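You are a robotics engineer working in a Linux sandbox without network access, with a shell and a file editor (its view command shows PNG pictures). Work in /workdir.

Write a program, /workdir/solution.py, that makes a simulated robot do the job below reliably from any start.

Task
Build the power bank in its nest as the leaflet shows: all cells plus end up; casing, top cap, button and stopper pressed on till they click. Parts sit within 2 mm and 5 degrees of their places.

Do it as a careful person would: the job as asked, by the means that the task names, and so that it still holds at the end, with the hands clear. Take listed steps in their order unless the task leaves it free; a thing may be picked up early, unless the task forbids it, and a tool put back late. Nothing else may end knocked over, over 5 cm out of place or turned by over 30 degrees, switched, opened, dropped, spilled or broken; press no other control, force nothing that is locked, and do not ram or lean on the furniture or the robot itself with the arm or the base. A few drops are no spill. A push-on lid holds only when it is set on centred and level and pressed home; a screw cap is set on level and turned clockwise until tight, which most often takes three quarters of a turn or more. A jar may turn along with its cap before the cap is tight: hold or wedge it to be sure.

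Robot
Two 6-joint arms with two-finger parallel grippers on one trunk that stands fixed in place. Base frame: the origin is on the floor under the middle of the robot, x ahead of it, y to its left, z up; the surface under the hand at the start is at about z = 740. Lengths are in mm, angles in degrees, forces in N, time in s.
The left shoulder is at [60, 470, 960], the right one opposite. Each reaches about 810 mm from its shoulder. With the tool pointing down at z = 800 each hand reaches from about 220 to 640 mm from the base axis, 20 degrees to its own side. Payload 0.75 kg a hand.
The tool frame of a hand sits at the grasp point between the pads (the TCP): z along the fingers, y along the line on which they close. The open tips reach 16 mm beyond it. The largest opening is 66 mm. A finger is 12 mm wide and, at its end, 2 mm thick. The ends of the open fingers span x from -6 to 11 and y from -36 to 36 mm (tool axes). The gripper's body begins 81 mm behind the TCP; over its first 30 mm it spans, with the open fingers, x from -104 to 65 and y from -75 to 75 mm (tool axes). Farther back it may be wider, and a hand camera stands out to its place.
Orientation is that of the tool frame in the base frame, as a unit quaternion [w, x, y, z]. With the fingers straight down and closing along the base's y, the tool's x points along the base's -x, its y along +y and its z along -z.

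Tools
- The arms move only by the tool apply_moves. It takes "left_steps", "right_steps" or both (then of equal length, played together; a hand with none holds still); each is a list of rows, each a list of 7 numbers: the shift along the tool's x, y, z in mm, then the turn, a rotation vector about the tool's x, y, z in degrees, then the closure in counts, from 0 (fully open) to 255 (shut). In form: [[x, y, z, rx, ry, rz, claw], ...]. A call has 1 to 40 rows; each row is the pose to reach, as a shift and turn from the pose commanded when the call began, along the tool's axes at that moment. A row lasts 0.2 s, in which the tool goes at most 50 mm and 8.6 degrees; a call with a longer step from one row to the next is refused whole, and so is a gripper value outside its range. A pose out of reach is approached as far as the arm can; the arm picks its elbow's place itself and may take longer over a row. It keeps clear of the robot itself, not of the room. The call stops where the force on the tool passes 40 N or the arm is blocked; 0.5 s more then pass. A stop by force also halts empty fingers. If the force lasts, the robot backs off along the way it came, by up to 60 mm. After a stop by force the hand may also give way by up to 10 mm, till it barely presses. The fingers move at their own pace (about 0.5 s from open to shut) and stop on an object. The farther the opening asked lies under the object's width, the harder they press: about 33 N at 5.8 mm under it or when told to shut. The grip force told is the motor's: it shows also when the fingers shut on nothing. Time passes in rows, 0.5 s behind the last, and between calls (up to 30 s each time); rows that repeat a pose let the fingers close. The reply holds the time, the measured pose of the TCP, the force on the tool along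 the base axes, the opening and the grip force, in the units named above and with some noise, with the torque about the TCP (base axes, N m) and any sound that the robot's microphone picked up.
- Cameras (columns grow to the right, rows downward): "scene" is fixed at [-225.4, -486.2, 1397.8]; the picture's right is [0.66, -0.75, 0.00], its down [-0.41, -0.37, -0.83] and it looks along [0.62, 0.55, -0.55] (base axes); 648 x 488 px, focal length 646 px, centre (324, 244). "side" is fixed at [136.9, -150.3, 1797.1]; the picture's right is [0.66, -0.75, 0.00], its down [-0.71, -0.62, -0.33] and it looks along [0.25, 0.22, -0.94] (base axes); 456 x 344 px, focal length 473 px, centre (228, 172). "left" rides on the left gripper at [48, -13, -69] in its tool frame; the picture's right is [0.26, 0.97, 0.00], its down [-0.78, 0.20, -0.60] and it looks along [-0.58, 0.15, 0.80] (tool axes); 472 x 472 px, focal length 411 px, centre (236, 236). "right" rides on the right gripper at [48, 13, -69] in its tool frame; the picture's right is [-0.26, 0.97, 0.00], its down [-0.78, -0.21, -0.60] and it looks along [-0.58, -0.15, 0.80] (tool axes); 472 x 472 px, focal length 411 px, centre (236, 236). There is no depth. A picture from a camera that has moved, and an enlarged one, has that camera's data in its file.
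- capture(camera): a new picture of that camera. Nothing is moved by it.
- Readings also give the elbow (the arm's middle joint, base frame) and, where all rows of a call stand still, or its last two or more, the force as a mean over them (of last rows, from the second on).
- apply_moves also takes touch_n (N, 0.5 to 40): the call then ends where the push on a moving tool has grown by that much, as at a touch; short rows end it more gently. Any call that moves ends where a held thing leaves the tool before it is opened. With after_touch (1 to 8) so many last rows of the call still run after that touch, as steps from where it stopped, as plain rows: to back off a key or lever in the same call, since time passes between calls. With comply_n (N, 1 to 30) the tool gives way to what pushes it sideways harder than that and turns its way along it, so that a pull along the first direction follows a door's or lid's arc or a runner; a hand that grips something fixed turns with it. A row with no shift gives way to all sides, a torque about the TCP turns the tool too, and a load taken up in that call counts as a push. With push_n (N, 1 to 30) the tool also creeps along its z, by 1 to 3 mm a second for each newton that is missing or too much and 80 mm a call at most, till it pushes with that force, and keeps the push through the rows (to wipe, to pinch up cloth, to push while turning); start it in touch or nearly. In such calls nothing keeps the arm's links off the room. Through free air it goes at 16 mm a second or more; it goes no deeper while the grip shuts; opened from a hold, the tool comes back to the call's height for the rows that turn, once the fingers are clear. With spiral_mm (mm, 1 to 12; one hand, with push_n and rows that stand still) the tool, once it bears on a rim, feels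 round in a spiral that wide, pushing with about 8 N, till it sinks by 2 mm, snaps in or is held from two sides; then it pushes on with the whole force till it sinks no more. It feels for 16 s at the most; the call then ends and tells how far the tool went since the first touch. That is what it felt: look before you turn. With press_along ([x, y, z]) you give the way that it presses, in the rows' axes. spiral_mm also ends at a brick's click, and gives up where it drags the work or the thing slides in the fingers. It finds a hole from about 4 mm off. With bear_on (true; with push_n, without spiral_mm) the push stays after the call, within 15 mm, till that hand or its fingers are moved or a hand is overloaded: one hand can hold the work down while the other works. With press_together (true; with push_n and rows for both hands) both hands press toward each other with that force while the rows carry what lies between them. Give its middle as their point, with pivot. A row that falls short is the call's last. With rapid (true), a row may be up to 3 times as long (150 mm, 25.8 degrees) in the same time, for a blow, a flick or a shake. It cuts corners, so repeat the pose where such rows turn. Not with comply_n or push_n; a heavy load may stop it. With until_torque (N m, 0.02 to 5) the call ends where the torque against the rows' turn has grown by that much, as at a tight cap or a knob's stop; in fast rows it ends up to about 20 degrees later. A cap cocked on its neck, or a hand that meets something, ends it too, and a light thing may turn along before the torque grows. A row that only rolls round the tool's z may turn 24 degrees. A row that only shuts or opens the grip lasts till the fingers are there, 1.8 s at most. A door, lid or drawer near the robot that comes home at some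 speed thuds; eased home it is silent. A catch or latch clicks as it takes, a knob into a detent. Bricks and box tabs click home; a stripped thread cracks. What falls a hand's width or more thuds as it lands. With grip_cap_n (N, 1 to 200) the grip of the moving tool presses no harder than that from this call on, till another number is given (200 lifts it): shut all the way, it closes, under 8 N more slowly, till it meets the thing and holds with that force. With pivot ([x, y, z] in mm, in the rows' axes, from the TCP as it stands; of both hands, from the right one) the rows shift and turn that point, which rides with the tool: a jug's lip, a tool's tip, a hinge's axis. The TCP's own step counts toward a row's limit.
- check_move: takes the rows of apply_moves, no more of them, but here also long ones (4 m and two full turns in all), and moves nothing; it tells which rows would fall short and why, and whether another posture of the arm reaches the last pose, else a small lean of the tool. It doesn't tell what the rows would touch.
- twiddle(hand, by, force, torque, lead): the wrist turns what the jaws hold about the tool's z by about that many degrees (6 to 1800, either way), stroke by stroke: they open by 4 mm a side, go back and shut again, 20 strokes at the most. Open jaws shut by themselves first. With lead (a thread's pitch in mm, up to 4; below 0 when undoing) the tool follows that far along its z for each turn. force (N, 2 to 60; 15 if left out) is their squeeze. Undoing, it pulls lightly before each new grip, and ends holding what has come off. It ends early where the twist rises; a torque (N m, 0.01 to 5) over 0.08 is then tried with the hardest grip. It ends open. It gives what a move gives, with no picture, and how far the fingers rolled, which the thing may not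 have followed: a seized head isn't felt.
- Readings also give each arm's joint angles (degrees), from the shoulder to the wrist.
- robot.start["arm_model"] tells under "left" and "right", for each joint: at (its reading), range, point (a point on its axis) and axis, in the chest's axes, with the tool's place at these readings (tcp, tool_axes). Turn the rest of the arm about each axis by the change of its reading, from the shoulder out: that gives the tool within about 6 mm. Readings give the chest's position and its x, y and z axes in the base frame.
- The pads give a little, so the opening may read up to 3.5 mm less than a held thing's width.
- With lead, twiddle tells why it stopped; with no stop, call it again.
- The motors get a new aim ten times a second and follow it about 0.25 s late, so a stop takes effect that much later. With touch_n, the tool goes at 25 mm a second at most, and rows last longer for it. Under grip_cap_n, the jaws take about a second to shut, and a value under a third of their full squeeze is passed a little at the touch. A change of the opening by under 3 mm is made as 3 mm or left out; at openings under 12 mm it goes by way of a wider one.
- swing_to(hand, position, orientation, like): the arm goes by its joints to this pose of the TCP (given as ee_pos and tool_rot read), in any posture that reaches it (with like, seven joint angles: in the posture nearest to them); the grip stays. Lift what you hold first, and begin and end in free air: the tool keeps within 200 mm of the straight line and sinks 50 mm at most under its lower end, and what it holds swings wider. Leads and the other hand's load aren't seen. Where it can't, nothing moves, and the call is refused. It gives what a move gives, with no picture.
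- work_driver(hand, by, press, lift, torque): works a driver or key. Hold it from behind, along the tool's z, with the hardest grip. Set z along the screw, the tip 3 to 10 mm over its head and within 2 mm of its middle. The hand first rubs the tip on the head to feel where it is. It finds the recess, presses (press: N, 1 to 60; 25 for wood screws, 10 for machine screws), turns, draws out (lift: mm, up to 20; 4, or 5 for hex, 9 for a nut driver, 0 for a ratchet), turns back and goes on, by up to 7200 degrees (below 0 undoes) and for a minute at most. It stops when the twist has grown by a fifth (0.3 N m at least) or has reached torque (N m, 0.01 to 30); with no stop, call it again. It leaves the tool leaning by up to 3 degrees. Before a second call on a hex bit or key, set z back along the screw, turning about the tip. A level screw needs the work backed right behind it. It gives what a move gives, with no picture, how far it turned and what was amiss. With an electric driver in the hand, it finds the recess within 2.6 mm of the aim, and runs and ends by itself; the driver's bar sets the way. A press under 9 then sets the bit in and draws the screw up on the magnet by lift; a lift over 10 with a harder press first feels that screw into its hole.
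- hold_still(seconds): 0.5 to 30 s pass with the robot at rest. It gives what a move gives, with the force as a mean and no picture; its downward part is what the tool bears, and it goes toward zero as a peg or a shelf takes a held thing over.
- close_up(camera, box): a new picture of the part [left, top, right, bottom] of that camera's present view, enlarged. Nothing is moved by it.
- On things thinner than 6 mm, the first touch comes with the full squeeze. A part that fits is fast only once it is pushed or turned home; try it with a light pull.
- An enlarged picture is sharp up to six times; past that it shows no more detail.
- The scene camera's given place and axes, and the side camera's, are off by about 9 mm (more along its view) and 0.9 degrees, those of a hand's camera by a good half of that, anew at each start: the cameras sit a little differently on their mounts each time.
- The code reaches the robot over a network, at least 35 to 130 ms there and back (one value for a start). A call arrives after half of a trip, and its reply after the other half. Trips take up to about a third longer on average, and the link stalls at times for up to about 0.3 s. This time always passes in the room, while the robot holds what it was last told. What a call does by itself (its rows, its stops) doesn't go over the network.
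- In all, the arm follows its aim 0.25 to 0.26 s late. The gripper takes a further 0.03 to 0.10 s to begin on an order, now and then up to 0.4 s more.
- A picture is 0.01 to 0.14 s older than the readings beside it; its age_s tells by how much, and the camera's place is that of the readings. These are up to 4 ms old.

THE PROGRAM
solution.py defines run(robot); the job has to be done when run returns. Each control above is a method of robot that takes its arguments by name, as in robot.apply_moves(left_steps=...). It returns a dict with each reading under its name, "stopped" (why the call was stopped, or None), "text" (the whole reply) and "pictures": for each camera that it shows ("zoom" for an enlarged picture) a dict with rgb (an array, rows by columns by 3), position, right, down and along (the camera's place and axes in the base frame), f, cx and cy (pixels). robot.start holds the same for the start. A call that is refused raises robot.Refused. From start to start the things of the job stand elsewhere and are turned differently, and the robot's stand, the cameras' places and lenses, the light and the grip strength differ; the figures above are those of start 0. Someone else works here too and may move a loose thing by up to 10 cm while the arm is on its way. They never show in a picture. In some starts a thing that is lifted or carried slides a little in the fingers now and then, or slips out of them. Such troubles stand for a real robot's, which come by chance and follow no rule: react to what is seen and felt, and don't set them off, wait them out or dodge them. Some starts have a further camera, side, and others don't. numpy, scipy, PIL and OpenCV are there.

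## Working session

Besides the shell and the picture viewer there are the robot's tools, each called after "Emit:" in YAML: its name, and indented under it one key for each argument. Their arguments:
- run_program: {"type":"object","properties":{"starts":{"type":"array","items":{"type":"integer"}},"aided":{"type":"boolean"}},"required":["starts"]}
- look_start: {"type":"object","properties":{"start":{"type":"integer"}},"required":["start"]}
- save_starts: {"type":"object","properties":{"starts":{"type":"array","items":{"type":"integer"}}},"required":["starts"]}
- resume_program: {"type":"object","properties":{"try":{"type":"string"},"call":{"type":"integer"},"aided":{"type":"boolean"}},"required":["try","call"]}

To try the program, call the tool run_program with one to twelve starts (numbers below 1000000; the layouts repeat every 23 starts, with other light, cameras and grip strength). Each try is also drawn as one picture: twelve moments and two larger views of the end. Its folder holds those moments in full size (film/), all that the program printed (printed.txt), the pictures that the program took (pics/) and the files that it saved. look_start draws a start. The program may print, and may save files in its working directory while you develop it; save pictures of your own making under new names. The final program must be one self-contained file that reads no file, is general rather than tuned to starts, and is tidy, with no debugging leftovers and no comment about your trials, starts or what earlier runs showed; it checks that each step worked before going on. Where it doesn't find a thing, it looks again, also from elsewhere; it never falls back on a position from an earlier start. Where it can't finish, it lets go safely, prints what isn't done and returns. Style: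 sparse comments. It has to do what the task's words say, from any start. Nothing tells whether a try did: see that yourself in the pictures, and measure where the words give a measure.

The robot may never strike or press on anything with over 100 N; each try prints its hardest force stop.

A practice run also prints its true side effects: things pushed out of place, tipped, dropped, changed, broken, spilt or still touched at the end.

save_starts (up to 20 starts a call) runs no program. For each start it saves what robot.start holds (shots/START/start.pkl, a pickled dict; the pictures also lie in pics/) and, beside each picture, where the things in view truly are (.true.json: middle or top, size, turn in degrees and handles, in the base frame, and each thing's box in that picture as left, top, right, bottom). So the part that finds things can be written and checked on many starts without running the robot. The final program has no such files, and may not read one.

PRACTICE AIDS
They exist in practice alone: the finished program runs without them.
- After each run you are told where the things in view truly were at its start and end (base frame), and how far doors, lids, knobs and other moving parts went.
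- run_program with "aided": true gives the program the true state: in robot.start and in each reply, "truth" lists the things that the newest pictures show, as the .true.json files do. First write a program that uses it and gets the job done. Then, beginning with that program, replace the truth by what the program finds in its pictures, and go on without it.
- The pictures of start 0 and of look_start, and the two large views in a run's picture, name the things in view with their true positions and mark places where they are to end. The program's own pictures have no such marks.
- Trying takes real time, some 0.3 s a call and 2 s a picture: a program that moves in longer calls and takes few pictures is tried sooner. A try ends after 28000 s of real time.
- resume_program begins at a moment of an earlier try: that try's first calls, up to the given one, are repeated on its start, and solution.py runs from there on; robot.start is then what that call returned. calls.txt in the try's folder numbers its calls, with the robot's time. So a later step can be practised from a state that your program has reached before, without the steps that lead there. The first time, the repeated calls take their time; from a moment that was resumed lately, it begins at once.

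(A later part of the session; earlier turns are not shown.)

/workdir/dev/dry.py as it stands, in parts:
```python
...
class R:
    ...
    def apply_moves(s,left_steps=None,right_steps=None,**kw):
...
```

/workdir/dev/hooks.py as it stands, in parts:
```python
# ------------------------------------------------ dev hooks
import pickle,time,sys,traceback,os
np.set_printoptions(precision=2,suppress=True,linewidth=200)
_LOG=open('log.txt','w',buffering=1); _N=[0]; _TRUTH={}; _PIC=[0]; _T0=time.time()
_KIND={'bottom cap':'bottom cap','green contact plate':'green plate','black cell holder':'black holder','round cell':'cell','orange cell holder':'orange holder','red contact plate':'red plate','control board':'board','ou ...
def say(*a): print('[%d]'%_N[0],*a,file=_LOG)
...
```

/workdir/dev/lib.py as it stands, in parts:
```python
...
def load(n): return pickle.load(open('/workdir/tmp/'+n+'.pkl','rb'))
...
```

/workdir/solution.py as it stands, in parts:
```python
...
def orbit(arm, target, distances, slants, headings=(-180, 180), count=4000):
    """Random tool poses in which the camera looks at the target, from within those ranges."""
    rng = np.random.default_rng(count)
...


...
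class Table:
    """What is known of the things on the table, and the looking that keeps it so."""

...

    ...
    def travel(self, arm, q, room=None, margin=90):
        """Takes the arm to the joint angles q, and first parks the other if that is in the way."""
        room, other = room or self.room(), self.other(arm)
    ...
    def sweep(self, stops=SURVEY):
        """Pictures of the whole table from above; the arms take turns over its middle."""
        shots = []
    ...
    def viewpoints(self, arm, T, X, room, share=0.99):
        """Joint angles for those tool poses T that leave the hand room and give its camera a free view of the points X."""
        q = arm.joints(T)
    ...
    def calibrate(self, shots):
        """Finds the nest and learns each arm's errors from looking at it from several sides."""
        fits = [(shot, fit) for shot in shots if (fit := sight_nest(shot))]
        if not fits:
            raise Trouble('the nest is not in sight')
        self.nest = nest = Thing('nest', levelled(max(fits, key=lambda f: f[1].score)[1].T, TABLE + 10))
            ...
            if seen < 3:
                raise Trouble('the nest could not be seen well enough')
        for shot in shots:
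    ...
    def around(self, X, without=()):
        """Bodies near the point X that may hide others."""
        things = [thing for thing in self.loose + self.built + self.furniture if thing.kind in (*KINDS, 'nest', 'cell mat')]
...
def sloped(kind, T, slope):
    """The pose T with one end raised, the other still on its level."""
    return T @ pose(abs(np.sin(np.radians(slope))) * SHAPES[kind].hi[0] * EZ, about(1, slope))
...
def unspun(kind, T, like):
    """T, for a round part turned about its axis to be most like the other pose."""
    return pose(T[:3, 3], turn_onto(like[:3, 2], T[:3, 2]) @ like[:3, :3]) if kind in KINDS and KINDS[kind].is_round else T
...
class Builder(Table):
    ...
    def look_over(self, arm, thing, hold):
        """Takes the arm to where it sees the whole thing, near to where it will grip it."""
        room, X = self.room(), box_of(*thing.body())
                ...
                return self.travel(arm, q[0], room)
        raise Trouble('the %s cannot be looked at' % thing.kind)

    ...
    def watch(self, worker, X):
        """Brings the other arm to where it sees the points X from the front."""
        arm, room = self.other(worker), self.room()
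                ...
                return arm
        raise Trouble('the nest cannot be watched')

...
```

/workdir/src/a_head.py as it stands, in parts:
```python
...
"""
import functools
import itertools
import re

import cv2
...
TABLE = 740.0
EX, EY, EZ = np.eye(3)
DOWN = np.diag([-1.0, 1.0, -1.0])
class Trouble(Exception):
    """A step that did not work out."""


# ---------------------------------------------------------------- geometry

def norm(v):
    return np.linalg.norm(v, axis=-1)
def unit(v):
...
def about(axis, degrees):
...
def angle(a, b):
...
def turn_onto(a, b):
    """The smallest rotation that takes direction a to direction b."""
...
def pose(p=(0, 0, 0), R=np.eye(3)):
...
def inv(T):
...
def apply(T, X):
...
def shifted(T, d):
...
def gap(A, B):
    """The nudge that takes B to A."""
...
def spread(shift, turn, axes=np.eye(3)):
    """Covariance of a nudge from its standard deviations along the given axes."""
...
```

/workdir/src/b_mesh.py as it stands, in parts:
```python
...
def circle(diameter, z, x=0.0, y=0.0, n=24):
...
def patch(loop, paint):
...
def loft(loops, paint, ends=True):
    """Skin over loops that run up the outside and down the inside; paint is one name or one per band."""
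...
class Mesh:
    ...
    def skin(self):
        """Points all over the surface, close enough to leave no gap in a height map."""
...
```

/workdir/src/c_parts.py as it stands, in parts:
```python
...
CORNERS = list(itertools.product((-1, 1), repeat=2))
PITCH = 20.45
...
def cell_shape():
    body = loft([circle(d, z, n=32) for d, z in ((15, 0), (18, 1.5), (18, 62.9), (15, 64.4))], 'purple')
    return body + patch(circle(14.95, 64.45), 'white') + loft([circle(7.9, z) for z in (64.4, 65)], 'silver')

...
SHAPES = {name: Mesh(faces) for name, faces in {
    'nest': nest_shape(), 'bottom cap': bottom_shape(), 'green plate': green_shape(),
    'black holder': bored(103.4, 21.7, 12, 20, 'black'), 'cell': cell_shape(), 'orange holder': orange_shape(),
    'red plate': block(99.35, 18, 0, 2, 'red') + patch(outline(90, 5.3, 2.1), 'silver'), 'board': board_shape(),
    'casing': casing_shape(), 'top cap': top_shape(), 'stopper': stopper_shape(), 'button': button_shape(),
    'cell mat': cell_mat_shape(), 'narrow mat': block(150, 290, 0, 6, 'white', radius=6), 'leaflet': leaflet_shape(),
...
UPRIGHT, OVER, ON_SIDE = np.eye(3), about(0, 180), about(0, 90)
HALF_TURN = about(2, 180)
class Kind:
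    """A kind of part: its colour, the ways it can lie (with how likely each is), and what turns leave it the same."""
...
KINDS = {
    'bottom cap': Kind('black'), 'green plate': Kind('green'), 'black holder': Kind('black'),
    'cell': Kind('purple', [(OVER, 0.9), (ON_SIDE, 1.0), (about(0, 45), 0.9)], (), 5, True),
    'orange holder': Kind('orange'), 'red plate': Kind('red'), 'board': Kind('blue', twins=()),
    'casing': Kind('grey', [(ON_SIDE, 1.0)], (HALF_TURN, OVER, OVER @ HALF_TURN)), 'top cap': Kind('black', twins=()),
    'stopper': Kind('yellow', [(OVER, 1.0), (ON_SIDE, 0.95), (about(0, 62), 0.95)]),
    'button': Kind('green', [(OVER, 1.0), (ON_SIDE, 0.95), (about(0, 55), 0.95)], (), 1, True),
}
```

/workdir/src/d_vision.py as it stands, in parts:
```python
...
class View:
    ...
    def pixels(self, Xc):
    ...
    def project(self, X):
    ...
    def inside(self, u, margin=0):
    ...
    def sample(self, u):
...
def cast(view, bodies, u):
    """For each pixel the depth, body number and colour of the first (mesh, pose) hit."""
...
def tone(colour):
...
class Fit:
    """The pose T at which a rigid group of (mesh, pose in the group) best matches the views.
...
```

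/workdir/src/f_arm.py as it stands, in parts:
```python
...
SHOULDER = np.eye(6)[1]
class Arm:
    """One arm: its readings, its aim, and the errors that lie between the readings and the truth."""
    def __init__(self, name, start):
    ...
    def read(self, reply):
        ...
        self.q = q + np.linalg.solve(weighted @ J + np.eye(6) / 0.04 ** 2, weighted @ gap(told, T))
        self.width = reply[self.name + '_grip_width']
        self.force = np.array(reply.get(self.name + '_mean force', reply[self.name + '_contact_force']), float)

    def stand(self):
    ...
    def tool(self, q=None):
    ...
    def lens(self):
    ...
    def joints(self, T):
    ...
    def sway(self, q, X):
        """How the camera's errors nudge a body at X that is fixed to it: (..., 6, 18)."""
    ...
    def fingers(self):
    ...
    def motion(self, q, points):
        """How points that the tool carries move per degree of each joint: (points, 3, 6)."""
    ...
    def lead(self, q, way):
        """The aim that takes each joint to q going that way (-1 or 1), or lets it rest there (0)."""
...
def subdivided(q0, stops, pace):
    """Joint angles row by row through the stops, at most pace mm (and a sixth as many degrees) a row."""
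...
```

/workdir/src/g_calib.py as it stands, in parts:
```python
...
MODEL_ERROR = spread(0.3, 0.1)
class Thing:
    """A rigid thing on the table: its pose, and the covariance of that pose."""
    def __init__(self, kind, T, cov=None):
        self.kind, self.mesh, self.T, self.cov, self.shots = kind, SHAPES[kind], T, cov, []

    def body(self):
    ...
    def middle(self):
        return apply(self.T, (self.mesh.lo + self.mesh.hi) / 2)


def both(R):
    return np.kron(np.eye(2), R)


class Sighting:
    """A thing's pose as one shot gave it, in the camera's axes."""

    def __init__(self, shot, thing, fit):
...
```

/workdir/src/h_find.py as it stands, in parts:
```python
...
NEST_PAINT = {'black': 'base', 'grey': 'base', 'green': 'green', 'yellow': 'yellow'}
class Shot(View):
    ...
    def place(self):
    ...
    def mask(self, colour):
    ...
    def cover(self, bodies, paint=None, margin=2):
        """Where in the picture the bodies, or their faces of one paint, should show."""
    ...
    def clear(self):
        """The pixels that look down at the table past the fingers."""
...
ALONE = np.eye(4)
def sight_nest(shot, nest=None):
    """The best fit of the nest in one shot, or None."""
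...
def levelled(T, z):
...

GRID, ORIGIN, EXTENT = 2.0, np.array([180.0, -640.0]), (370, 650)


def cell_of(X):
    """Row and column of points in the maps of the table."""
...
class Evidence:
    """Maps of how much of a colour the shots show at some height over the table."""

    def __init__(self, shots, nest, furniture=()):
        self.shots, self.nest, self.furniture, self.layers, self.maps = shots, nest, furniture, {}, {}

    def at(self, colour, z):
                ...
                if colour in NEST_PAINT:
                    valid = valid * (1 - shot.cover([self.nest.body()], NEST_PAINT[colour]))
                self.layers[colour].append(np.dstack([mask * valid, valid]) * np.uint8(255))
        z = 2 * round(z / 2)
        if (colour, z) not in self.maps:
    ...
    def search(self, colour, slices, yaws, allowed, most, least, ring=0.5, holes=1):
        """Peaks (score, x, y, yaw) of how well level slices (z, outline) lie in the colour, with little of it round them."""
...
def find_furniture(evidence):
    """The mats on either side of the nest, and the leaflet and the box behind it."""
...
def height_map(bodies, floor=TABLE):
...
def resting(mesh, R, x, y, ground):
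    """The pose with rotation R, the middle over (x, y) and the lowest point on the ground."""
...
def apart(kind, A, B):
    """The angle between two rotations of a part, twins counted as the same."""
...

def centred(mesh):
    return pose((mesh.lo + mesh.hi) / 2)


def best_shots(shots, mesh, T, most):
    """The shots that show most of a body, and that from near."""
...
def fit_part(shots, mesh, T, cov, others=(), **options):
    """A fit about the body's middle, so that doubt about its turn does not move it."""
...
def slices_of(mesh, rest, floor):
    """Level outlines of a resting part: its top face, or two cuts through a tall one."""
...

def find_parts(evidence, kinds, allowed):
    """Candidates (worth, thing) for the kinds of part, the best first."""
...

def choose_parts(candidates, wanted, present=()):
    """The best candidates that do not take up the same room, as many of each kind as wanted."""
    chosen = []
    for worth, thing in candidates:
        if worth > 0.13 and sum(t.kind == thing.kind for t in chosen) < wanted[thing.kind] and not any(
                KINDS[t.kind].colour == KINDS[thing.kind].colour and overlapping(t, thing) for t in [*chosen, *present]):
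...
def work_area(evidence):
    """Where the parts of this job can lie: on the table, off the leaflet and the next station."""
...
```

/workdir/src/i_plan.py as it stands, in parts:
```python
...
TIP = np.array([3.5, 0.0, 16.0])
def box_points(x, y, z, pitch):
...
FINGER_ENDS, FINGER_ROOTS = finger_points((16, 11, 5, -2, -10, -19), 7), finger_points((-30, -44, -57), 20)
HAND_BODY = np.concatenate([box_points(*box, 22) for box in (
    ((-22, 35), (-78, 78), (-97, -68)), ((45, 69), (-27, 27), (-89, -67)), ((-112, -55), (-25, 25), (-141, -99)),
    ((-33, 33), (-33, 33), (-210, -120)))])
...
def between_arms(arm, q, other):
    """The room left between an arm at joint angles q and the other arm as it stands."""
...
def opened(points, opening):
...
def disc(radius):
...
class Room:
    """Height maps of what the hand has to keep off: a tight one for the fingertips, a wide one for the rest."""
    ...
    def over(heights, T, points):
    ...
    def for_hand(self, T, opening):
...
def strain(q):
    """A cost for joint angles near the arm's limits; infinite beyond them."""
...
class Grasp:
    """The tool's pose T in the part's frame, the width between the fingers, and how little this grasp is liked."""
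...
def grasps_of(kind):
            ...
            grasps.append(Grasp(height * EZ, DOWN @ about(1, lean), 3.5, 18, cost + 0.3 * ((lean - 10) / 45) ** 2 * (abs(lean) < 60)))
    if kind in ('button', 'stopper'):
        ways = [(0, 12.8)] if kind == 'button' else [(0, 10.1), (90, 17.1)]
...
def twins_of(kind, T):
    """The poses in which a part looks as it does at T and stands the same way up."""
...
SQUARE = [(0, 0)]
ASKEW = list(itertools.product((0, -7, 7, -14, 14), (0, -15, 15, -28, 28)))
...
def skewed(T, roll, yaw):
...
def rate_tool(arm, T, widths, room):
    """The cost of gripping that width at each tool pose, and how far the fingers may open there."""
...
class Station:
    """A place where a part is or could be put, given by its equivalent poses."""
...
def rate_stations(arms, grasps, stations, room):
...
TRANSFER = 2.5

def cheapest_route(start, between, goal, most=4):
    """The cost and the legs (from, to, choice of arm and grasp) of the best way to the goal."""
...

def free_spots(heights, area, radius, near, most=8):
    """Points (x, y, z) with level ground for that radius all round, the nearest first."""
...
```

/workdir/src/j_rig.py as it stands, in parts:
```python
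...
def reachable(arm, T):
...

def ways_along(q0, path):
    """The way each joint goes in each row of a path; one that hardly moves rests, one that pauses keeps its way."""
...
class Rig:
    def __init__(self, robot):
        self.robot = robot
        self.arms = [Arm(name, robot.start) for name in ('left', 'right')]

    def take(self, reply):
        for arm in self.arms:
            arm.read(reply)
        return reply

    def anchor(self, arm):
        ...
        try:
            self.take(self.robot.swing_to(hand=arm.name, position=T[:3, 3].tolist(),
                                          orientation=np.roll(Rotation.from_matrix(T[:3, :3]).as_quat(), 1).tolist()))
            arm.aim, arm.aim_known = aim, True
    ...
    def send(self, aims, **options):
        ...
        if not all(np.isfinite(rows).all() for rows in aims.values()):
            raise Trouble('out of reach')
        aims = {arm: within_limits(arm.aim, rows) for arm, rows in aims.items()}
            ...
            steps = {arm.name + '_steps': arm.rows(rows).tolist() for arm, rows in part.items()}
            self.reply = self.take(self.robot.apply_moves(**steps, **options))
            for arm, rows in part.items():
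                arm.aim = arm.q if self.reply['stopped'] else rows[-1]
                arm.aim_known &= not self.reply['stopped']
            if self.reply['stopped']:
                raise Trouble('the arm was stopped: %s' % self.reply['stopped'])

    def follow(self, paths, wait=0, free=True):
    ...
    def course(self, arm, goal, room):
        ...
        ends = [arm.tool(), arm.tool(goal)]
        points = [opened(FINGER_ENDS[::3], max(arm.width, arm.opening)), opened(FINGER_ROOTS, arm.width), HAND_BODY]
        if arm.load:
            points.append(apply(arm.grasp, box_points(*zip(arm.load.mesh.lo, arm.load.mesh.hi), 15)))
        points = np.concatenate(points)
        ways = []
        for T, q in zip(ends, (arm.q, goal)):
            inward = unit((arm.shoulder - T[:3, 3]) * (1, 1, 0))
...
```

View /workdir/tmp/m1.png

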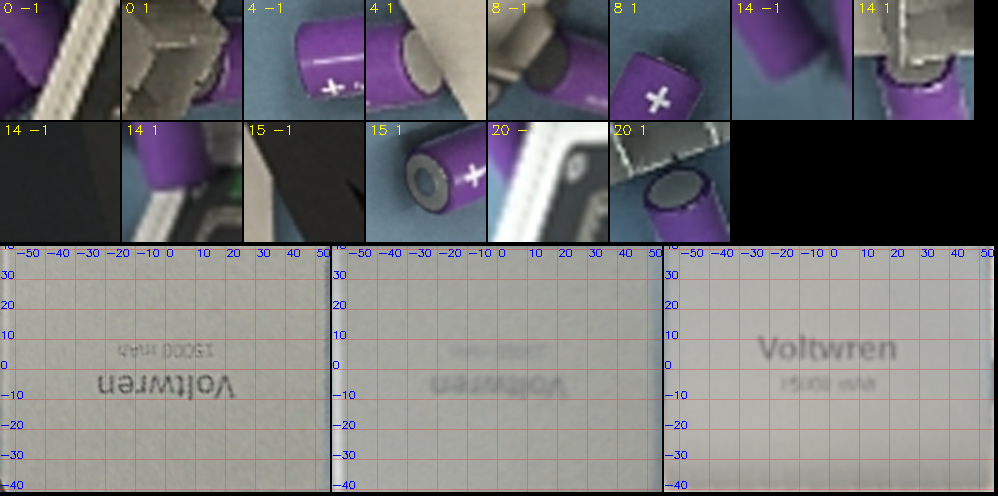

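```bash
cd /workdir; cp -r src src_v1; python3 - <<'E'
import re
def sub(f,a,b,n=1):
    s=open(f).read(); assert a in s,(f,a); open(f,'w').write(s.replace(a,b) if n==0 else s.replace(a,b,n))
sub('src/a_head.py','''    """A step that did not work out."""
''','''    """A step that did not work out."""


class Lost(Trouble):
    """A thing is not where it was thought to be."""
''')
sub('src/a_head.py','import functools\nimport itertools\nimport re\n','import collections\nimport functools\nimport itertools\n')
sub('dev/hooks.py','import pickle,time,sys,traceback,os','import pickle,time,sys,traceback,os,re')
# parts
sub('src/c_parts.py',"""    return body + patch(circle(14.95, 64.45), 'white') + loft([circle(7.9, z) for z in (64.4, 65)], 'silver')""",
"""    return (body + patch(circle(14, -0.05)[::-1], 'silver') + patch(circle(14.95, 64.45), 'white')
            + loft([circle(7.9, z) for z in (64.4, 65)], 'silver'))""")
sub('src/c_parts.py',"[(OVER, 0.9), (ON_SIDE, 1.0), (about(0, 45), 0.9)]","[(ON_SIDE, 1.0), (about(0, 45), 0.9)]")
sub('src/c_parts.py',"""    'button': Kind('green', [(OVER, 1.0), (ON_SIDE, 0.95), (about(0, 55), 0.95)], (), 1, True),
}""","""    'button': Kind('green', [(OVER, 1.0), (ON_SIDE, 0.95), (about(0, 55), 0.95)], (), 1, True),
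}
PLATES, SMALL = ('green plate', 'red plate', 'board'), ('button', 'stopper')""")
sub('src/g_calib.py','''        self.kind, self.mesh, self.T, self.cov, self.shots = kind, SHAPES[kind], T, cov, []
''','''        self.kind, self.mesh, self.T, self.cov = kind, SHAPES[kind], T, cov
        self.step = None  # the step that built it in
        self.examined = self.can_wait = False
''')
sub('src/g_calib.py','''        return apply(self.T, (self.mesh.lo + self.mesh.hi) / 2)
''','''        return apply(self.T, (self.mesh.lo + self.mesh.hi) / 2)

    def turned(self, R):
        """Its pose after a turn about its own middle."""
        return self.T @ centred(self.mesh) @ pose(R=R) @ inv(centred(self.mesh))


def centred(mesh):
    return pose((mesh.lo + mesh.hi) / 2)
''')
sub('src/h_find.py','''def centred(mesh):
    return pose((mesh.lo + mesh.hi) / 2)


''','')
sub('src/f_arm.py',"        self.width = reply[self.name + '_grip_width']\n","        self.width, self.angles = reply[self.name + '_grip_width'], list(reply[self.name + '_joint angles'])\n")
sub('src/f_arm.py',"""        self.force = np.array(reply.get(self.name + '_mean force', reply[self.name + '_contact_force']), float)
""","""        self.force = np.array(reply[self.name + '_contact_force'], float)
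""")
# evidence: built parts, other floors
sub('src/h_find.py','''    def __init__(self, shots, nest, furniture=()):
        self.shots, self.nest, self.furniture, self.layers, self.maps = shots, nest, furniture, {}, {}
''','''    def __init__(self, shots, nest, furniture=(), built=()):
        self.shots, self.nest, self.furniture, self.built, self.layers, self.maps = shots, nest, furniture, built, {}, {}
''')
sub('src/h_find.py','''                    valid = valid * (1 - shot.cover([self.nest.body()], NEST_PAINT[colour]))
''','''                    valid = valid * (1 - shot.cover([self.nest.body()], NEST_PAINT[colour]))
                valid = valid * (1 - shot.cover([t.body() for t in self.built if KINDS[t.kind].colour == colour], margin=4))
''')
s=open('src/h_find.py').read()
a=s.index('def find_parts'); b=s.index('def choose_parts')
s=s[:a]+'''def find_parts(evidence, kinds, allowed, ground, raised=0):
    """Candidates (worth, thing) for the kinds of part, lying so much raised over the ground."""
    hiding = [thing.body() for thing in [*evidence.furniture, *evidence.built] if thing.kind in ('nest', 'cell mat', *KINDS)]
    level, found = np.median(ground[allowed]) + (6 if raised else 2), []
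    for name in kinds:
        kind, mesh = KINDS[name], SHAPES[name]
        is_long = mesh.hi[0] > 45
        for rest, likely in kind.rests:
            yaws = np.arange(0, 360 if 0.1 < abs(rest[2, 2]) < 0.9 else 180, 30 if max(mesh.hi) < 20 else 7.5)
            if apart(name, rest, about(2, 90) @ rest) < 1:
                yaws = [0]
            for match, x, y, yaw in evidence.search(kind.colour, slices_of(mesh, rest, level + raised), yaws, allowed,
                                                    kind.count + 5, 0.3, holes=7 if is_long and name != 'casing' else 1):
                R = about(2, yaw) @ rest
                cov = spread((4, 2.5, 3), (7, 3, 3), about(2, yaw)) if is_long else spread(2.5, 7)
                for R in [R, HALF_TURN @ R][:1 + (apart(name, R, HALF_TURN @ R) > 179 and name != 'cell')]:
                    floor = np.median(ground[cell_of(apply(resting(mesh, R, x, y, 0), mesh.skin[::50]))])
                    T = resting(mesh, R, x, y, floor + max(raised, 1))
                    fit = fit_part(best_shots(evidence.shots, mesh, T, 4), mesh, T, cov, hiding, count=120, rounds=5)
                    found.append((likely * fit.score * match, Thing(name, fit.T)))
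    return found


'''+s[b:]
s=s.replace("    for worth, thing in candidates:\n        if worth > 0.13","    for worth, thing in sorted(candidates, key=lambda pair: -pair[0]):\n        if worth > 0.13")
s+='''

def shows(shot, bodies, X):
    """Which of the points X no body or finger hides in a shot."""
    u, Xc = shot.project(X), apply(inv(shot.T), X)
    return shot.inside(u, 3) & (Xc[:, 2] > 10) & (cast(shot, [*bodies, *shot.fingers()], u)[0] > Xc[:, 2] - 1.5)


def brightness(shot, X):
    return tone(shot.sample(shot.project(X)).mean(-1))


def plus_sign(shots, cell, others):
    """Above 0 if the cell's ends look as its pose says (a ring round a nub at plus, a plain disc at minus), below if swapped."""
    votes = [(0, 0)]
    for shot, (T, sign) in itertools.product(shots, ((cell.T, 1), (cell.turned(OVER), -1))):
        rings = apply(T, [circle(d, 64.7, n=16) for d in (2, 5, 6.6, 7.9, 9.6, 11.2)])
        facing = unit(shot.T[:3, 3] - rings[0, 0]) @ T[:3, 2]
        shown = shows(shot, others, rings.reshape(-1, 3)).reshape(6, -1).all(0)
        if facing > 0.35 and shown.sum() >= 6:
            tones = brightness(shot, rings[:, shown])
            contrast = np.ptp(np.median(tones - tones.mean(0), 1))
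            votes.append((facing * shown.mean(), sign * (1 if contrast > 0.04 else -1)))
    return max(votes)[1]


def label_ink(shot, T):
    """How much print a casing at T shows where the large line of its label belongs."""
    x, z = np.meshgrid(np.arange(-36, 36, 0.5), np.arange(-22, 22, 0.5))
    X = apply(T, np.stack([x, np.full(x.shape, -14.2), 41 + z], -1))
    if unit(shot.T[:3, 3] - X[0, 0]) @ T[:3, 1] > -0.2:
        return 0.0
    tones = brightness(shot, X).astype(np.float32)
    ink = np.abs(cv2.GaussianBlur(tones, (0, 0), 1) - cv2.GaussianBlur(tones, (0, 0), 8))
    return ink[(np.abs(x) < 24) & (np.abs(z - 6) < 4.5)].mean() / np.median(ink[np.abs(z) > 15])


def outline_match(shot, thing, T, others, alike):
    """How well the thing at T covers just its colour in an enlarged shot; alike marks other things of that colour."""
    u = np.stack(np.meshgrid(*(np.linspace(1, n - 2, 70) for n in shot.size)), -1).reshape(-1, 2)
    at = tuple(u.astype(int).T[::-1])
    own = cast(shot, [(thing.mesh, T), *others, *shot.fingers()], u)[1] == 0
    colour, counts = shot.mask(KINDS[thing.kind].colour)[at] > 0, alike[at] == 0
    return (own & colour & counts).sum() / max(((own | colour) & counts).sum(), 1)
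'''
open('src/h_find.py','w').write(s)
# planner
s=open('src/i_plan.py').read()
a=s.index('def cheapest_route'); b=s.index('def free_spots')
s=s[:a]+'''def cheapest_route(start, between, goal, direct=True):
    """The cost and the legs (from, to, choice of arm and grasp) of the best way to the goal."""
    stations = [start, *between, goal]
    cost = np.array([station.cost for station in stations])
    total, routes = np.r_[0, np.full(len(stations) - 1, np.inf)], [[] for _ in stations]
    for turn in range(4):
        holding = total[:-1, None] + cost[:-1]
        if turn:
            holding[0] = np.inf
        arriving = holding.min(0) + cost + TRANSFER
        if not (turn or direct):
            arriving[-1] = np.inf
        before = list(routes)
        for k in np.flatnonzero(arriving.min(1) < total - 1e-6):
            choice = arriving[k].argmin()
            source = holding[:, choice].argmin()
            total[k], routes[k] = arriving[k, choice], before[source] + [(stations[source], stations[k], choice)]
    return total[-1], routes[-1]


'''+s[b:]
s=s.replace("kind in ('button', 'stopper')","kind in SMALL")
open('src/i_plan.py','w').write(s)
sub('src/j_rig.py','''        self.arms = [Arm(name, robot.start) for name in ('left', 'right')]

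    def take(self, reply):
''','''        self.arms = [Arm(name, robot.start) for name in ('left', 'right')]
        self.clicks = 0

    def take(self, reply):
        self.clicks += 'click' in reply['text']
''')
sub('src/j_rig.py','''self.take(self.robot.swing_to(hand=arm.name, position=T[:3, 3].tolist(),
''','''self.take(self.robot.swing_to(hand=arm.name, position=T[:3, 3].tolist(), like=arm.angles,
''')
sub('src/j_rig.py','''            self.reply = self.take(self.robot.apply_moves(**steps, **options))
            for arm, rows in part.items():
                arm.aim = arm.q if self.reply['stopped'] else rows[-1]
                arm.aim_known &= not self.reply['stopped']
            if self.reply['stopped']:
                raise Trouble('the arm was stopped: %s' % self.reply['stopped'])
''','''            stopped = self.take(self.robot.apply_moves(**steps, **options))['stopped']
            for arm, rows in part.items():
                arm.aim = arm.lead(arm.q, 0) if stopped else rows[-1]
                arm.aim_known &= not stopped
            if stopped:
                raise Trouble('the arm was stopped: %s' % stopped)
''')
sub('src/j_rig.py','''        points = [opened(FINGER_ENDS[::3], max(arm.width, arm.opening)), opened(FINGER_ROOTS, arm.width), HAND_BODY]
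        if arm.load:
            points.append(apply(arm.grasp, box_points(*zip(arm.load.mesh.lo, arm.load.mesh.hi), 15)))
        points = np.concatenate(points)
        ways = []
''','''        points, ways = hand_points(arm), []
''')
sub('src/j_rig.py','''def ways_along(''','''def hand_points(arm):
    """Points on the hand and on its load, in the tool frame."""
    points = [opened(FINGER_ENDS[::3], max(arm.width, arm.opening)), opened(FINGER_ROOTS, arm.width), HAND_BODY]
    if arm.load:
        points.append(apply(arm.grasp, box_points(*zip(arm.load.mesh.lo, arm.load.mesh.hi), 15)))
    return np.concatenate(points)


def ways_along(''')
E
grep -n "re\.\(match\|search\|find\|sub\)" src/*.py; tail -5 runs/023_start13/log.txt | cut -c1-300; grep -ho "| [A-Za-z].*" runs/023_start*/log.txt | sed 's/[0-9.-]\+/N/g' | sort | uniq -c | sort -rn | head; grep -h -i "sound\|thud\|click" runs/*/log.txt runs/*/printed.txt | head -5 | cut -c1-300
```

```text
   670 t811/1220 r n5 [492.5, -22.3, 809.1] F [6.5, 7.3, -2.8] w 17.1 0.1   stops so far: 2, the hardest at 50 N
[672] fit#163 top cap s0.01 n149 moved [-0.4   0.33 -0.46 -0.01 -0.01  0.  ] [488.4 -28.6 838.8] yaw -92.5 tilt 0.4 TRUE [352.0, -63.0, 779.0] yaw -60 tilt 169 z[768.0, 790.0]
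[672] fit#164 stopper s0.14 n315 moved [ 0.16 -0.92  0.72 -0.03  0.02 -0.39] [490.1  -1.9 845.7] yaw -92.9 tilt 0.3 TRUE [494.0, -16.0, 799.0] yaw 88 tilt 50 z[791.0, 807.0]
[672] RESULT stopper [ 0.16 -0.92  0.72 -0.03  0.02 -0.39] [-27.09   0.2    5.51]
[672] SAVED s15 call 672
      2 | stopped in row N (right hand): the force on the tool passed its limit at N N (the readings are from after the stop); the commanded pose is now the measured one
```

```bash
cd /workdir; sed -i 's/arm.aim = arm.lead(arm.q, 0) if stopped else rows\[-1\]/arm.aim = arm.q if stopped else rows[-1]/' src/j_rig.py
cat > src/k_job.py <<'E'


# ---------------------------------------------------------------- keeping track of the table

SURVEY = np.array([(250, 430, 0), (430, 430, 0), (440, 270, 0), (420, 100, -15), (250, 50, 0), (250, 240, 0)])
SURVEY_SHIFTS = [(0, 0, 0), (25, 40, 18), (-15, -20, -18), (10, 70, -10)]
LEAST_SCORE = 0.26


def orbit(arm, target, distances, slants, headings=(-180, 180), count=4000):
    """Random tool poses in which the camera looks at the target, from within those ranges."""
    rng = np.random.default_rng(count)
    distance, slant, heading, roll, u, v = (rng.uniform(*span, count) for span in (
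        distances, slants, headings, (-180, 180), (-8, 8), (-20, 3)))
    R = about(2, heading) @ about(1, 180 - slant)
    return pose(target - distance[:, None] * R[..., 2], R @ about(2, roll) @ about(0, v) @ about(1, u)) @ inv(arm.lens())


def box_of(mesh, T):
    return apply(T, list(itertools.product(*zip(mesh.lo, mesh.hi))))


def bearing(v):
    return np.degrees(np.arctan2(v[..., 1], v[..., 0]))


def unspun(kind, T, like):
    """T, for a round part turned about its axis to be most like the other pose."""
    return pose(T[:3, 3], turn_onto(like[:3, 2], T[:3, 2]) @ like[:3, :3]) if kind in KINDS and KINDS[kind].is_round else T


def same_place(a, b):
    return a.kind == b.kind and norm(a.middle() - b.middle()) < 8 and (
        a.kind in SMALL or norm(np.ptp(box_of(*a.body()), axis=0) - np.ptp(box_of(*b.body()), axis=0)) < 16)


class Table:
    """What is known of the things on the table, and the looking that keeps it so."""

    def __init__(self, robot):
        self.rig = Rig(robot)
        self.arms = self.rig.arms
        self.furniture, self.loose, self.built, self.missed = [], [], [], []
        self.fixed = np.full(EXTENT, TABLE, np.float32)
        self.nest, self.sweeps = None, 0

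    def heights(self, without=()):
        return np.maximum(self.fixed, height_map([thing.body() for thing in self.loose + self.built if thing not in without]))

    def room(self, without=()):
        return Room(self.heights(without))

    def around(self, X, without=()):
        """Bodies near the point X that may hide others."""
        things = [thing for thing in self.loose + self.built + self.furniture if thing.kind in (*KINDS, 'nest', 'cell mat')]
        bodies = [thing.body() for thing in things if thing not in without and norm(thing.middle() - X) < 75 + max(thing.mesh.hi)]
        return bodies + [(arm.load.mesh, arm.tool() @ arm.grasp) for arm in self.arms if arm.load and arm.load not in without]

    def hiding(self, things, shots):
        hands = [body for arm in self.arms if any(shot.arm is not arm for shot in shots) for body in arm.fingers()]
        return self.around(things[0].middle(), things) + hands

    def other(self, arm):
        return self.arms[arm is self.arms[0]]

    def high(self, arm, x, y, yaw):
        return arm.joints(reachable(arm, pose((x, y * arm.side, 990), about(2, yaw * arm.side) @ DOWN)))

    def park(self, arm, room):
        arm.opening = arm.opening if arm.load else 66
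        home = self.high(arm, *SURVEY[0])
        if np.abs(arm.q - home).max() > 6:
            self.rig.follow({arm: self.rig.course(arm, home, room)})

    def travel(self, arm, q, room=None):
        """Takes the arm to the joint angles q, and first parks the other if that is in the way."""
        room, other = room or self.room(), self.other(arm)
        path = self.rig.course(arm, q, room)
        if between_arms(arm, path, other).min() < 90:
            self.park(other, room)
        self.rig.follow({arm: path}, wait=1)

    def sweep(self):
        """Pictures of the whole table from above; the arms take turns over its middle."""
        stops, shots = SURVEY + SURVEY_SHIFTS[self.sweeps % len(SURVEY_SHIFTS)], []
        self.sweeps += 1
        for k in range(len(stops)):
            goals = {arm: self.high(arm, *stops[(k + lag) % len(stops)]) for arm, lag in zip(self.arms, (0, len(stops) // 2))}
            for arm in self.arms * (k == 0):
                arm.opening = 66
                self.travel(arm, goals[arm])
            if k:
                self.rig.follow({arm: subdivided(arm.q, [q], 42) for arm, q in goals.items()}, wait=1)
            shots += [self.rig.shot(arm) for arm in self.arms]
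        return shots

    def viewpoints(self, arm, T, X, room, share=0.99):
        """Joint angles for those tool poses T that leave the hand room and give its camera a free view of the points X."""
        q = arm.joints(T)
        good = (strain(q) < 2) & (T[:, 0, 3] > 200) & (T[:, 2, 2] < -0.4)
        T, q = T[good], q[good]
        camera = T @ arm.lens()
        u = arm.camera.pixels(apply(inv(camera), X))
        at = np.clip(u.astype(int), 0, arm.camera.size - 1)
        shown = arm.camera.inside(u, 12) & (self.windows[arm][at[..., 1], at[..., 0]] > 0)
        line = X + np.linspace(0.12, 1, 16)[:, None, None, None] * (camera[:, None, :3, 3] - X)
        shown &= np.all(line[..., 2] > room.tight[cell_of(line)], 0)
        good = shown.mean(1) >= share
        if good.any():
            good[good] = room.over(room.wide, T[good], np.r_[opened(np.r_[FINGER_ENDS, FINGER_ROOTS], 66), HAND_BODY]) > 20
        return q[good]

    def calibrate(self, shots):
        """Finds the nest and learns each arm's errors from looking at it from several sides."""
        fits = [(shot, fit) for shot in shots if (fit := sight_nest(shot))]
        if not fits:
            raise Trouble('the nest is not in sight')
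        nest = Thing('nest', levelled(max(fits, key=lambda f: f[1].score)[1].T, TABLE + 10))
        sightings = [Sighting(shot, nest, fit) for shot, fit in fits if norm(gap(fit.T, nest.T)[:2]) < 70]
        anchor = {nest: (nest.T, spread((100, 100, 0.2), (0.05, 0.05, 20)))}
        calibrate(self.arms, sightings, anchor)
        for shot in shots:
            shot.place()
        backdrop = [(thing.mesh, shifted(thing.T, -20 * EX)) for thing in find_furniture(Evidence(shots, nest))]
        self.fixed = height_map(backdrop, TABLE + 95)
        room = Room(self.fixed, height_map(backdrop))
        for arm in self.arms:
            q = self.viewpoints(arm, orbit(arm, nest.T[:3, 3], (200, 330), (0, 50), count=9000), box_of(*nest.body()), room, 0.7)
            seen = 0
            for _ in range(9):
                if seen == 5 or not len(q):
                    break
                J = arm.sway(q, np.tile(nest.T[:3, 3], (len(q), 1))) / np.sqrt(np.diag(MODEL_ERROR))[:, None]
                gain = np.linalg.slogdet(J @ arm.doubt @ np.swapaxes(J, 1, 2) + np.eye(6))[1]
                best = q[np.argmax(gain - np.abs(q - arm.q).max(1) / 150)]
                q = q[np.abs(q - best).max(1) > 20]
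                self.travel(arm, best, room)
                shots.append(self.rig.shot(arm))
                fit = sight_nest(shots[-1], nest)
                if fit:
                    sightings.append(Sighting(shots[-1], nest, fit))
                    calibrate(self.arms, sightings, anchor)
                    seen += sightings[-1].misfit < 40
            if seen < 3:
                raise Trouble('the nest could not be seen well enough')
        for shot in shots:
            shot.place()
        return nest

    def survey(self):
        """Looks the table over; the first time this also calibrates the arms and finds the furniture."""
        shots = self.sweep()
        if not self.nest:
            self.windows = {shot.arm: 1 - shot.cover(shot.fingers(), margin=4) for shot in shots[:2]}
            nest = self.calibrate(shots)
            evidence = Evidence(shots, nest)
            evidence.furniture = self.furniture = [nest] + find_furniture(evidence)
            self.nest, self.area = nest, work_area(evidence)
            self.fixed = height_map([thing.body() for thing in self.furniture])
        self.take_stock(shots)

    def take_stock(self, shots):
        """Finds all parts that are not built in yet."""
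        wanted = collections.Counter({name: kind.count for name, kind in KINDS.items()})
        wanted -= collections.Counter(thing.kind for thing in self.built)
        evidence = Evidence(shots, self.nest, self.furniture, self.built)
        ground, plates = np.minimum(self.fixed, TABLE + 6), [name for name in wanted if name in PLATES]
        found = find_parts(evidence, wanted, self.area, ground) + find_parts(evidence, plates, self.area, ground, 7)
        if self.built:
            stack = height_map([thing.body() for thing in self.built])
            found += find_parts(evidence, wanted, cv2.dilate(stack, disc(8)) > TABLE, np.full(EXTENT, stack.max()))
        found = [(worth * 0.6 ** self.misses(thing), thing) for worth, thing in found]
        self.loose = [next((old for old in self.loose if same_place(old, thing)), thing)
                      for thing in choose_parts(found, wanted, self.built)]
        for thing in self.loose:
            if self.sweeps == 1 and thing.kind in PLATES and abs(thing.T[2, 3] - TABLE - 13) < 3:
                thing.T = levelled(thing.T, TABLE + 13)
                self.fixed = np.maximum(self.fixed, height_map([(SHAPES['riser'], thing.T)]))

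    def misses(self, thing):
        """How often this thing was looked for here in vain."""
        return sum(same_place(thing, missed) for missed in self.missed)

    def lose(self, thing):
        self.loose.remove(thing)
        self.missed.append(thing)
        raise Lost('the %s is not where it was' % thing.kind)

    def refit(self, thing, shots, cov, T=None):
        T = thing.T if T is None else T
        fit = fit_part(shots, thing.mesh, T, cov, self.hiding([thing], shots))
        fit.T = unspun(thing.kind, fit.T, T)
        return fit

    def locate(self, thing, shots, cov, T=None):
        """A refit that also copes with the thing being much farther off than expected."""
        near, far = (self.refit(thing, shots, cov * k, T) for k in (1, 12))
        return self.refit(thing, shots, cov, far.T) if far.score > near.score + 0.07 else near

    def close_look(self, X, slants, heading=None, leeway=40, unlike=()):
        """An enlarged shot of the points X, looking along that heading or unlike those shots; None if there is no view."""
        heights, target, options = self.heights(), X.mean(0), []
        room = Room(heights, np.where(norm(GRID_POINTS - target[:2]) < norm(X - target).max() + 3, TABLE, heights))
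        headings = (-180, 180) if heading is None else (heading - leeway, heading + leeway)
        for arm in self.arms:
            q = self.viewpoints(arm, orbit(arm, target, (145, 230), slants, headings), X, room, 0.85)
            sight = target - (arm.tool(q) @ arm.lens())[:, :3, 3]
            cost = norm(sight) / 100 + strain(q) / 2 + np.abs(q - arm.q).max(1) / 80
            for shot in unlike:
                cost += np.maximum(60 - angle(sight, target - shot.T[:3, 3]), 0) / 10
            options += [(cost.min(), arm, q[cost.argmin()])] if len(q) else []
        if options:
            _, arm, q = min(options, key=lambda option: option[0])
            arm.opening = 66
            self.travel(arm, q)
            return self.rig.shot(arm, target + 1.35 * (X - target))

    def examine(self, thing):
        """Finds out from near which way up and round a part lies, where the survey cannot tell."""
        if thing.kind in SMALL:
            self.examine_small(thing)
        elif thing.kind == 'casing':
            self.examine_casing(thing)
        elif thing.kind == 'cell' and abs(thing.T[2, 2]) < 0.95:
            self.examine_cell(thing)
        thing.examined = True

    def examine_small(self, thing):
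        X, shots = thing.middle() + 9 * np.array(list(itertools.product((-1, 1), (-1, 1), (-0.4, 1)))), []
        for _ in range(2):
            shots.append(self.close_look(X, (38, 60), unlike=shots) or self.close_look(X, (0, 38), unlike=shots))
            if not shots[-1]:
                raise Trouble('the %s cannot be looked at' % thing.kind)
        kind, others = KINDS[thing.kind], self.hiding([thing], shots)
        alike = [shot.cover([self.nest.body()], kind.colour, 6) | shot.cover(
            [t.body() for t in self.loose + self.built if t is not thing and KINDS[t.kind].colour == kind.colour], margin=12)
            for shot in shots]

        def worth(T):
            return np.mean([outline_match(shot, thing, T, others, mask) for shot, mask in zip(shots, alike)])

        guesses = []
        for rest, _ in kind.rests:
            yaws = range(0, 360 if abs(rest[2, 2]) < 0.9 else 1 if kind.is_round else 180, 20)
            poses = [pose(thing.middle(), about(2, yaw) @ rest) @ inv(centred(thing.mesh)) for yaw in yaws]
            guesses += sorted(poses, key=worth)[-3:]
        fits = [fit_part(shots, thing.mesh, T, spread(1.5, 7), others, count=200, rounds=6) for T in guesses]
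        score, T = max(((fit.score * worth(fit.T) ** 2, fit.T) for fit in fits), key=lambda pair: pair[0])
        if score < 0.12 / (1 + self.misses(thing)):
            self.lose(thing)
        for up in (EZ, -EZ):
            if angle(T[:3, 2], up) < 12:
                T = pose(apply(T, (0, 0, 6)), turn_onto(T[:3, 2], up) @ T[:3, :3]) @ pose((0, 0, -6))
        thing.T = T

    def examine_casing(self, thing):
        poses = [thing.turned(twin) for twin in KINDS['casing'].twins]
        thing.T = max(poses, key=lambda T: T[0, 1] - 2 * T[2, 1] + T[2, 2])
        X = apply(thing.T, [(x, -14.2, z) for x in (-40, 40) for z in (15, 67)])
        shot = self.close_look(X, (0, 35)) if thing.T[2, 1] < -0.5 else self.close_look(X, (35, 62), bearing(thing.T[:3, 1]))
        if shot:
            thing.T = self.refit(thing, [shot], spread((3, 3, 1), (1, 1, 2))).T
            if label_ink(shot, thing.turned(about(1, 180))) > 1.2 * label_ink(shot, thing.T):
                thing.T = thing.turned(about(1, 180))

    def examine_cell(self, thing):
        for T in sorted((thing.T, thing.turned(OVER)), key=lambda T: -T[2, 2]):
            shot = self.close_look(apply(T, circle(20, 66, n=8) + 3 * EZ), (35, 62), bearing(-T[:3, 2]))
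            if shot:
                thing.T = self.refit(thing, [shot], spread(2, 2)).T
                if self.check_poles(thing, [shot]):
                    return

    def check_poles(self, thing, shots):
        """Turns a cell's pose end for end if the shots say so; tells what they say."""
        sign = plus_sign(shots, thing, self.hiding([thing], shots)) if thing.kind == 'cell' else 0
        if sign < 0:
            thing.T = thing.turned(about(1, 180))
        return sign

    def audit(self):
        """Looks whether the parts built in are still there, and strikes off those that are not."""
        X, shots = np.concatenate([box_of(*thing.body()) for thing in self.built]), []
        front = bearing(self.nest.T[:3, 1])
        for heading in (front - 35, front + 35):
            shots += filter(None, [self.close_look(X, (25, 55), heading, distances=(220, 340))])
        for thing in self.built[::-1]:
            fit = self.refit(thing, shots, spread((2, 2, 1), (1, 1, 1.5)))
            if fit.points > 150 and fit.score < 0.2:
                self.built.remove(thing)
            elif thing.kind != 'cell':
                break
E
python3 - <<'E'
def sub(f,a,b):
    s=open(f).read(); assert a in s,(f,a); open(f,'w').write(s.replace(a,b,1))
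sub('src/k_job.py',"def close_look(self, X, slants, heading=None, leeway=40, unlike=()):","def close_look(self, X, slants, heading=None, unlike=(), distances=(145, 230)):")
sub('src/k_job.py',"(heading - leeway, heading + leeway)","(heading - 40, heading + 40)")
sub('src/k_job.py',"orbit(arm, target, (145, 230), slants, headings)","orbit(arm, target, distances, slants, headings)")
sub('src/h_find.py',"""EXTENT = 2.0, np.array([180.0, -640.0]), (370, 650)
""","""EXTENT = 2.0, np.array([180.0, -640.0]), (370, 650)
GRID_POINTS = ORIGIN + GRID * np.stack(np.indices(EXTENT), -1)
""")
E
cat > src/l_work.py <<'E'


# ---------------------------------------------------------------- the steps of the leaflet

# A rim that a part meets at some height over its seat: the play there along and across the nest, and whose rim it is.
Gate = collections.namedtuple('Gate', 'height play guide', defaults=(None,))


class Step:
    """A part, what it goes on, its seat there and the gates on the way.

    The fingertips can land at the height rim over the seat; the part may then still be spare too high.
    A part that cannot be held nearly all the way in goes in at a slope, one end first.
    """

    def __init__(self, kind, base, seat, gates, rim=-99, spare=0, slope=0, clicks=False):
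        self.kind, self.base, self.seat, self.gates = kind, base, pose(seat), gates
        self.rim, self.spare, self.slope, self.clicks = rim, spare, slope, clicks


STEPS = [
    Step('bottom cap', 'nest', (0, 0, 0), [Gate(8.7, (0.6, 1.0))]),
    Step('green plate', 'bottom cap', (0, 0, 4), [Gate(7, (1.0, 0.3))], rim=7, spare=2, slope=9),
    Step('black holder', 'bottom cap', (0, 0, 6), [Gate(5, (0.4, 0.4))], rim=5, spare=1.5),
    *[Step('cell', 'black holder', (k * PITCH, 0, 0.6), [Gate(11.4, (0.45, 0.45))]) for k in range(-2, 3)],
    Step('orange holder', 'black holder', (0, 0, 57.6), [Gate(8, (0.7, 0.7), 'cell')]),
    Step('red plate', 'orange holder', (0, 0, 10.25), [Gate(4.75, (0.45, 0.45))], rim=0, spare=3),
    Step('board', 'orange holder', (0, 0, 12.35), [Gate(2.65, (0.45, 0.45))], rim=-2.1, spare=1.4),
    Step('casing', 'bottom cap', (0, 0, 4),
         [Gate(75, (0.8, 0.8), 'orange holder'), Gate(14, (0.7, 0.7)), Gate(7, (0.45, 0.45))], clicks=True),
    Step('top cap', 'casing', (0, 0, 76.8), [Gate(5.2, (0.45, 0.45))], rim=5.2, spare=2.2, clicks=True),
    Step('button', 'top cap', (32, 0, 5.15), [Gate(4.9, (0.6, 0.6))], rim=4.85, spare=2.2, clicks=True),
    Step('stopper', 'top cap', (-28, 0, 4.8), [Gate(5.2, (0.6, 0.6))], rim=5.2, spare=2.2, clicks=True),
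]
# Thin plates roll out of a hard grip.
LIGHT_GRIP, HARD_GRIP = 5, 200
PUSHES = (8, 15, 22, 28, 33)
DITHER = 0.9 * np.array([(0, 0), (0, 0), (0, 1), (0, -1), (1, 0), (-1, 0), (1, 1), (-1, -1), (-1, 1), (1, -1), (0, 2), (0, -2)])


def sloped(kind, T, slope):
    """The pose T with one end raised, the other still on its level."""
    return T @ pose(abs(np.sin(np.radians(slope))) * SHAPES[kind].hi[0] * EZ, about(1, slope))


def backed(T, distance):
    return T @ pose((0, 0, -distance))


def feet_of(mesh):
    """The corners of a long part's underside, or the middle of a short one's."""
    return np.array([(x * mesh.hi[0], y * mesh.hi[1], 0) for x, y in CORNERS]) if mesh.hi[0] > 45 else np.zeros((1, 3))


class Fitting:
    """Puts the part that an arm holds into its seat, while the other arm watches."""

    def __init__(self, job, step, leg):
        self.job, self.rig, self.step, self.leg, self.arm, self.thing = job, job.rig, step, leg, leg.arm, leg.arm.load
        self.base, self.axes, self.gate = job.part(step.base), job.nest.T[:3, :3], step.gates[0]
        self.stack = [self.base] if self.base is job.nest else job.built[job.built.index(self.base):]
        self.relative, self.clicks = inv(self.base.T) @ leg.end, job.rig.clicks
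        feet = feet_of(self.thing.mesh)
        level = apply(leg.end, feet)[:, 2]
        self.feet = feet[level < level.min() + 2]
        self.uphill = self.axes.T @ unit((leg.end[:3, 3] - apply(leg.end, self.feet).mean(0)) * (1, 1, 0)) * (step.slope > 0)

    def tool_at(self, height, aside=(0, 0, 0)):
        """The tool pose that has the part so high over its place, as the present gate wants it."""
        guides = [thing.T[:3, 3] for thing in self.stack if thing.kind == self.gate.guide]
        shift = (np.mean(guides, 0) - self.base.T[:3, 3]) * (1, 1, 0) if guides else 0
        return shifted(self.base.T @ self.relative, height * EZ + self.axes @ aside + shift) @ inv(self.arm.grasp)

    def points(self):
        return apply(self.arm.grasp, self.feet)

    def height(self):
        """How high the part's leading corners are over their places."""
        return apply(self.arm.tool(), self.points())[:, 2] - apply(self.tool_at(0), self.points())[:, 2]

    def lowest(self):
        """The height at which the fingertips land."""
        tips = apply(self.tool_at(0), opened(FINGER_ENDS, self.leg.grasp.width))[:, 2].min()
        return max(self.job.seat(self.step)[2, 3] + self.step.rim - tips, 0)

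    def fit_stack(self, shots, cov):
        group = [(thing.mesh, inv(self.base.T) @ thing.T) for thing in self.stack]
        return Fit(shots, group, self.base.T, cov, self.job.hiding(self.stack, shots), count=400)

    def sight_stack(self, shots, shift):
        fit = self.fit_stack(shots, spread((shift, shift * 0.7, 0.3), (0.2, 0.2, shift * 0.6)))
        if fit.points > 100 and fit.score < 0.2:
            raise Lost('the %s is not in its place' % self.base.kind)
        change = levelled(fit.T, self.base.T[2, 3]) @ inv(self.base.T)
        for thing in self.job.built if self.base is not self.job.nest else []:
            thing.T = change @ thing.T
        if self.base is self.job.nest:
            self.base.T = change @ self.base.T

    def scene(self, height):
        return np.r_[box_of(*self.base.body()), box_of(self.thing.mesh, self.tool_at(height) @ self.arm.grasp)]

    def shots(self):
        """A picture by the working hand and one by the watching hand, which is put right by how it first showed the stack."""
        own, side = self.rig.shot(self.arm), self.rig.shot(self.watcher, self.scene(self.height().max()))
        if self.correction is None:
            self.correction = self.base.T @ inv(self.fit_stack([side], spread(1.2, 0.3)).T)
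        side.T = self.correction @ side.T
        return [own, side]

    def look(self):
        shots = self.shots()
        self.sight_stack(shots, 0.7)
        self.job.sight_load(self.arm, shots)

    def approach(self):
        arm, rig, entry = self.arm, self.rig, self.gate.height + 8 * (self.thing.kind == 'casing')
        self.job.travel(arm, arm.joints(reachable(arm, self.tool_at(entry + 21, (0, 34, 0)))))
        shot = rig.shot(arm)
        self.job.sight_load(arm, [shot])
        self.sight_stack([shot], 1.5)
        rig.line(arm, self.tool_at(entry + 17), 12)
        rig.line(arm, self.tool_at(entry + 7), 5)
        self.watcher, self.correction = self.job.watch(arm, self.scene(entry + 7)), None
        self.look()

    def descend(self, height):
        """Goes down in short stretches that keep the part on its line."""
        start = self.height().mean()
        for level in np.linspace(start, height, int(abs(start - height) / 14) + 2)[1:]:
            self.rig.line(self.arm, self.tool_at(level, 2 * self.uphill), 5, free=False)
            if level > height:
                box = apply(self.arm.grasp, box_of(self.thing.mesh, ALONE))
                self.rig.steer(self.arm, self.tool_at(level), box, (1.2, 1.2, 3), 3, self.axes)
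        if start - height > 20:
            self.look()

    def enter(self):
        """Gets the part past the present gate; where it lands on the rim, looks again and tries a little to the side."""
        arm, rig, gate = self.arm, self.rig, self.gate
        depth = max(gate.height - 3.5, self.lowest() - 0.5)
        inside = max(gate.height - 1.9, self.lowest() + 0.9)
        for aside in DITHER:
            q = arm.joints(self.tool_at(gate.height, np.r_[aside, 0] + 2 * self.uphill))
            arc = arm.motion(q, self.points()).mean(0)[:, 1]
            axes = self.axes - np.outer(EZ, arc @ self.axes / arc[2]) * (1, 1, 0)
            rig.steer(arm, arm.tool(q + SHOULDER * 2.5 / arc[2]), self.points(), (*gate.play, 1.1), 10, axes)
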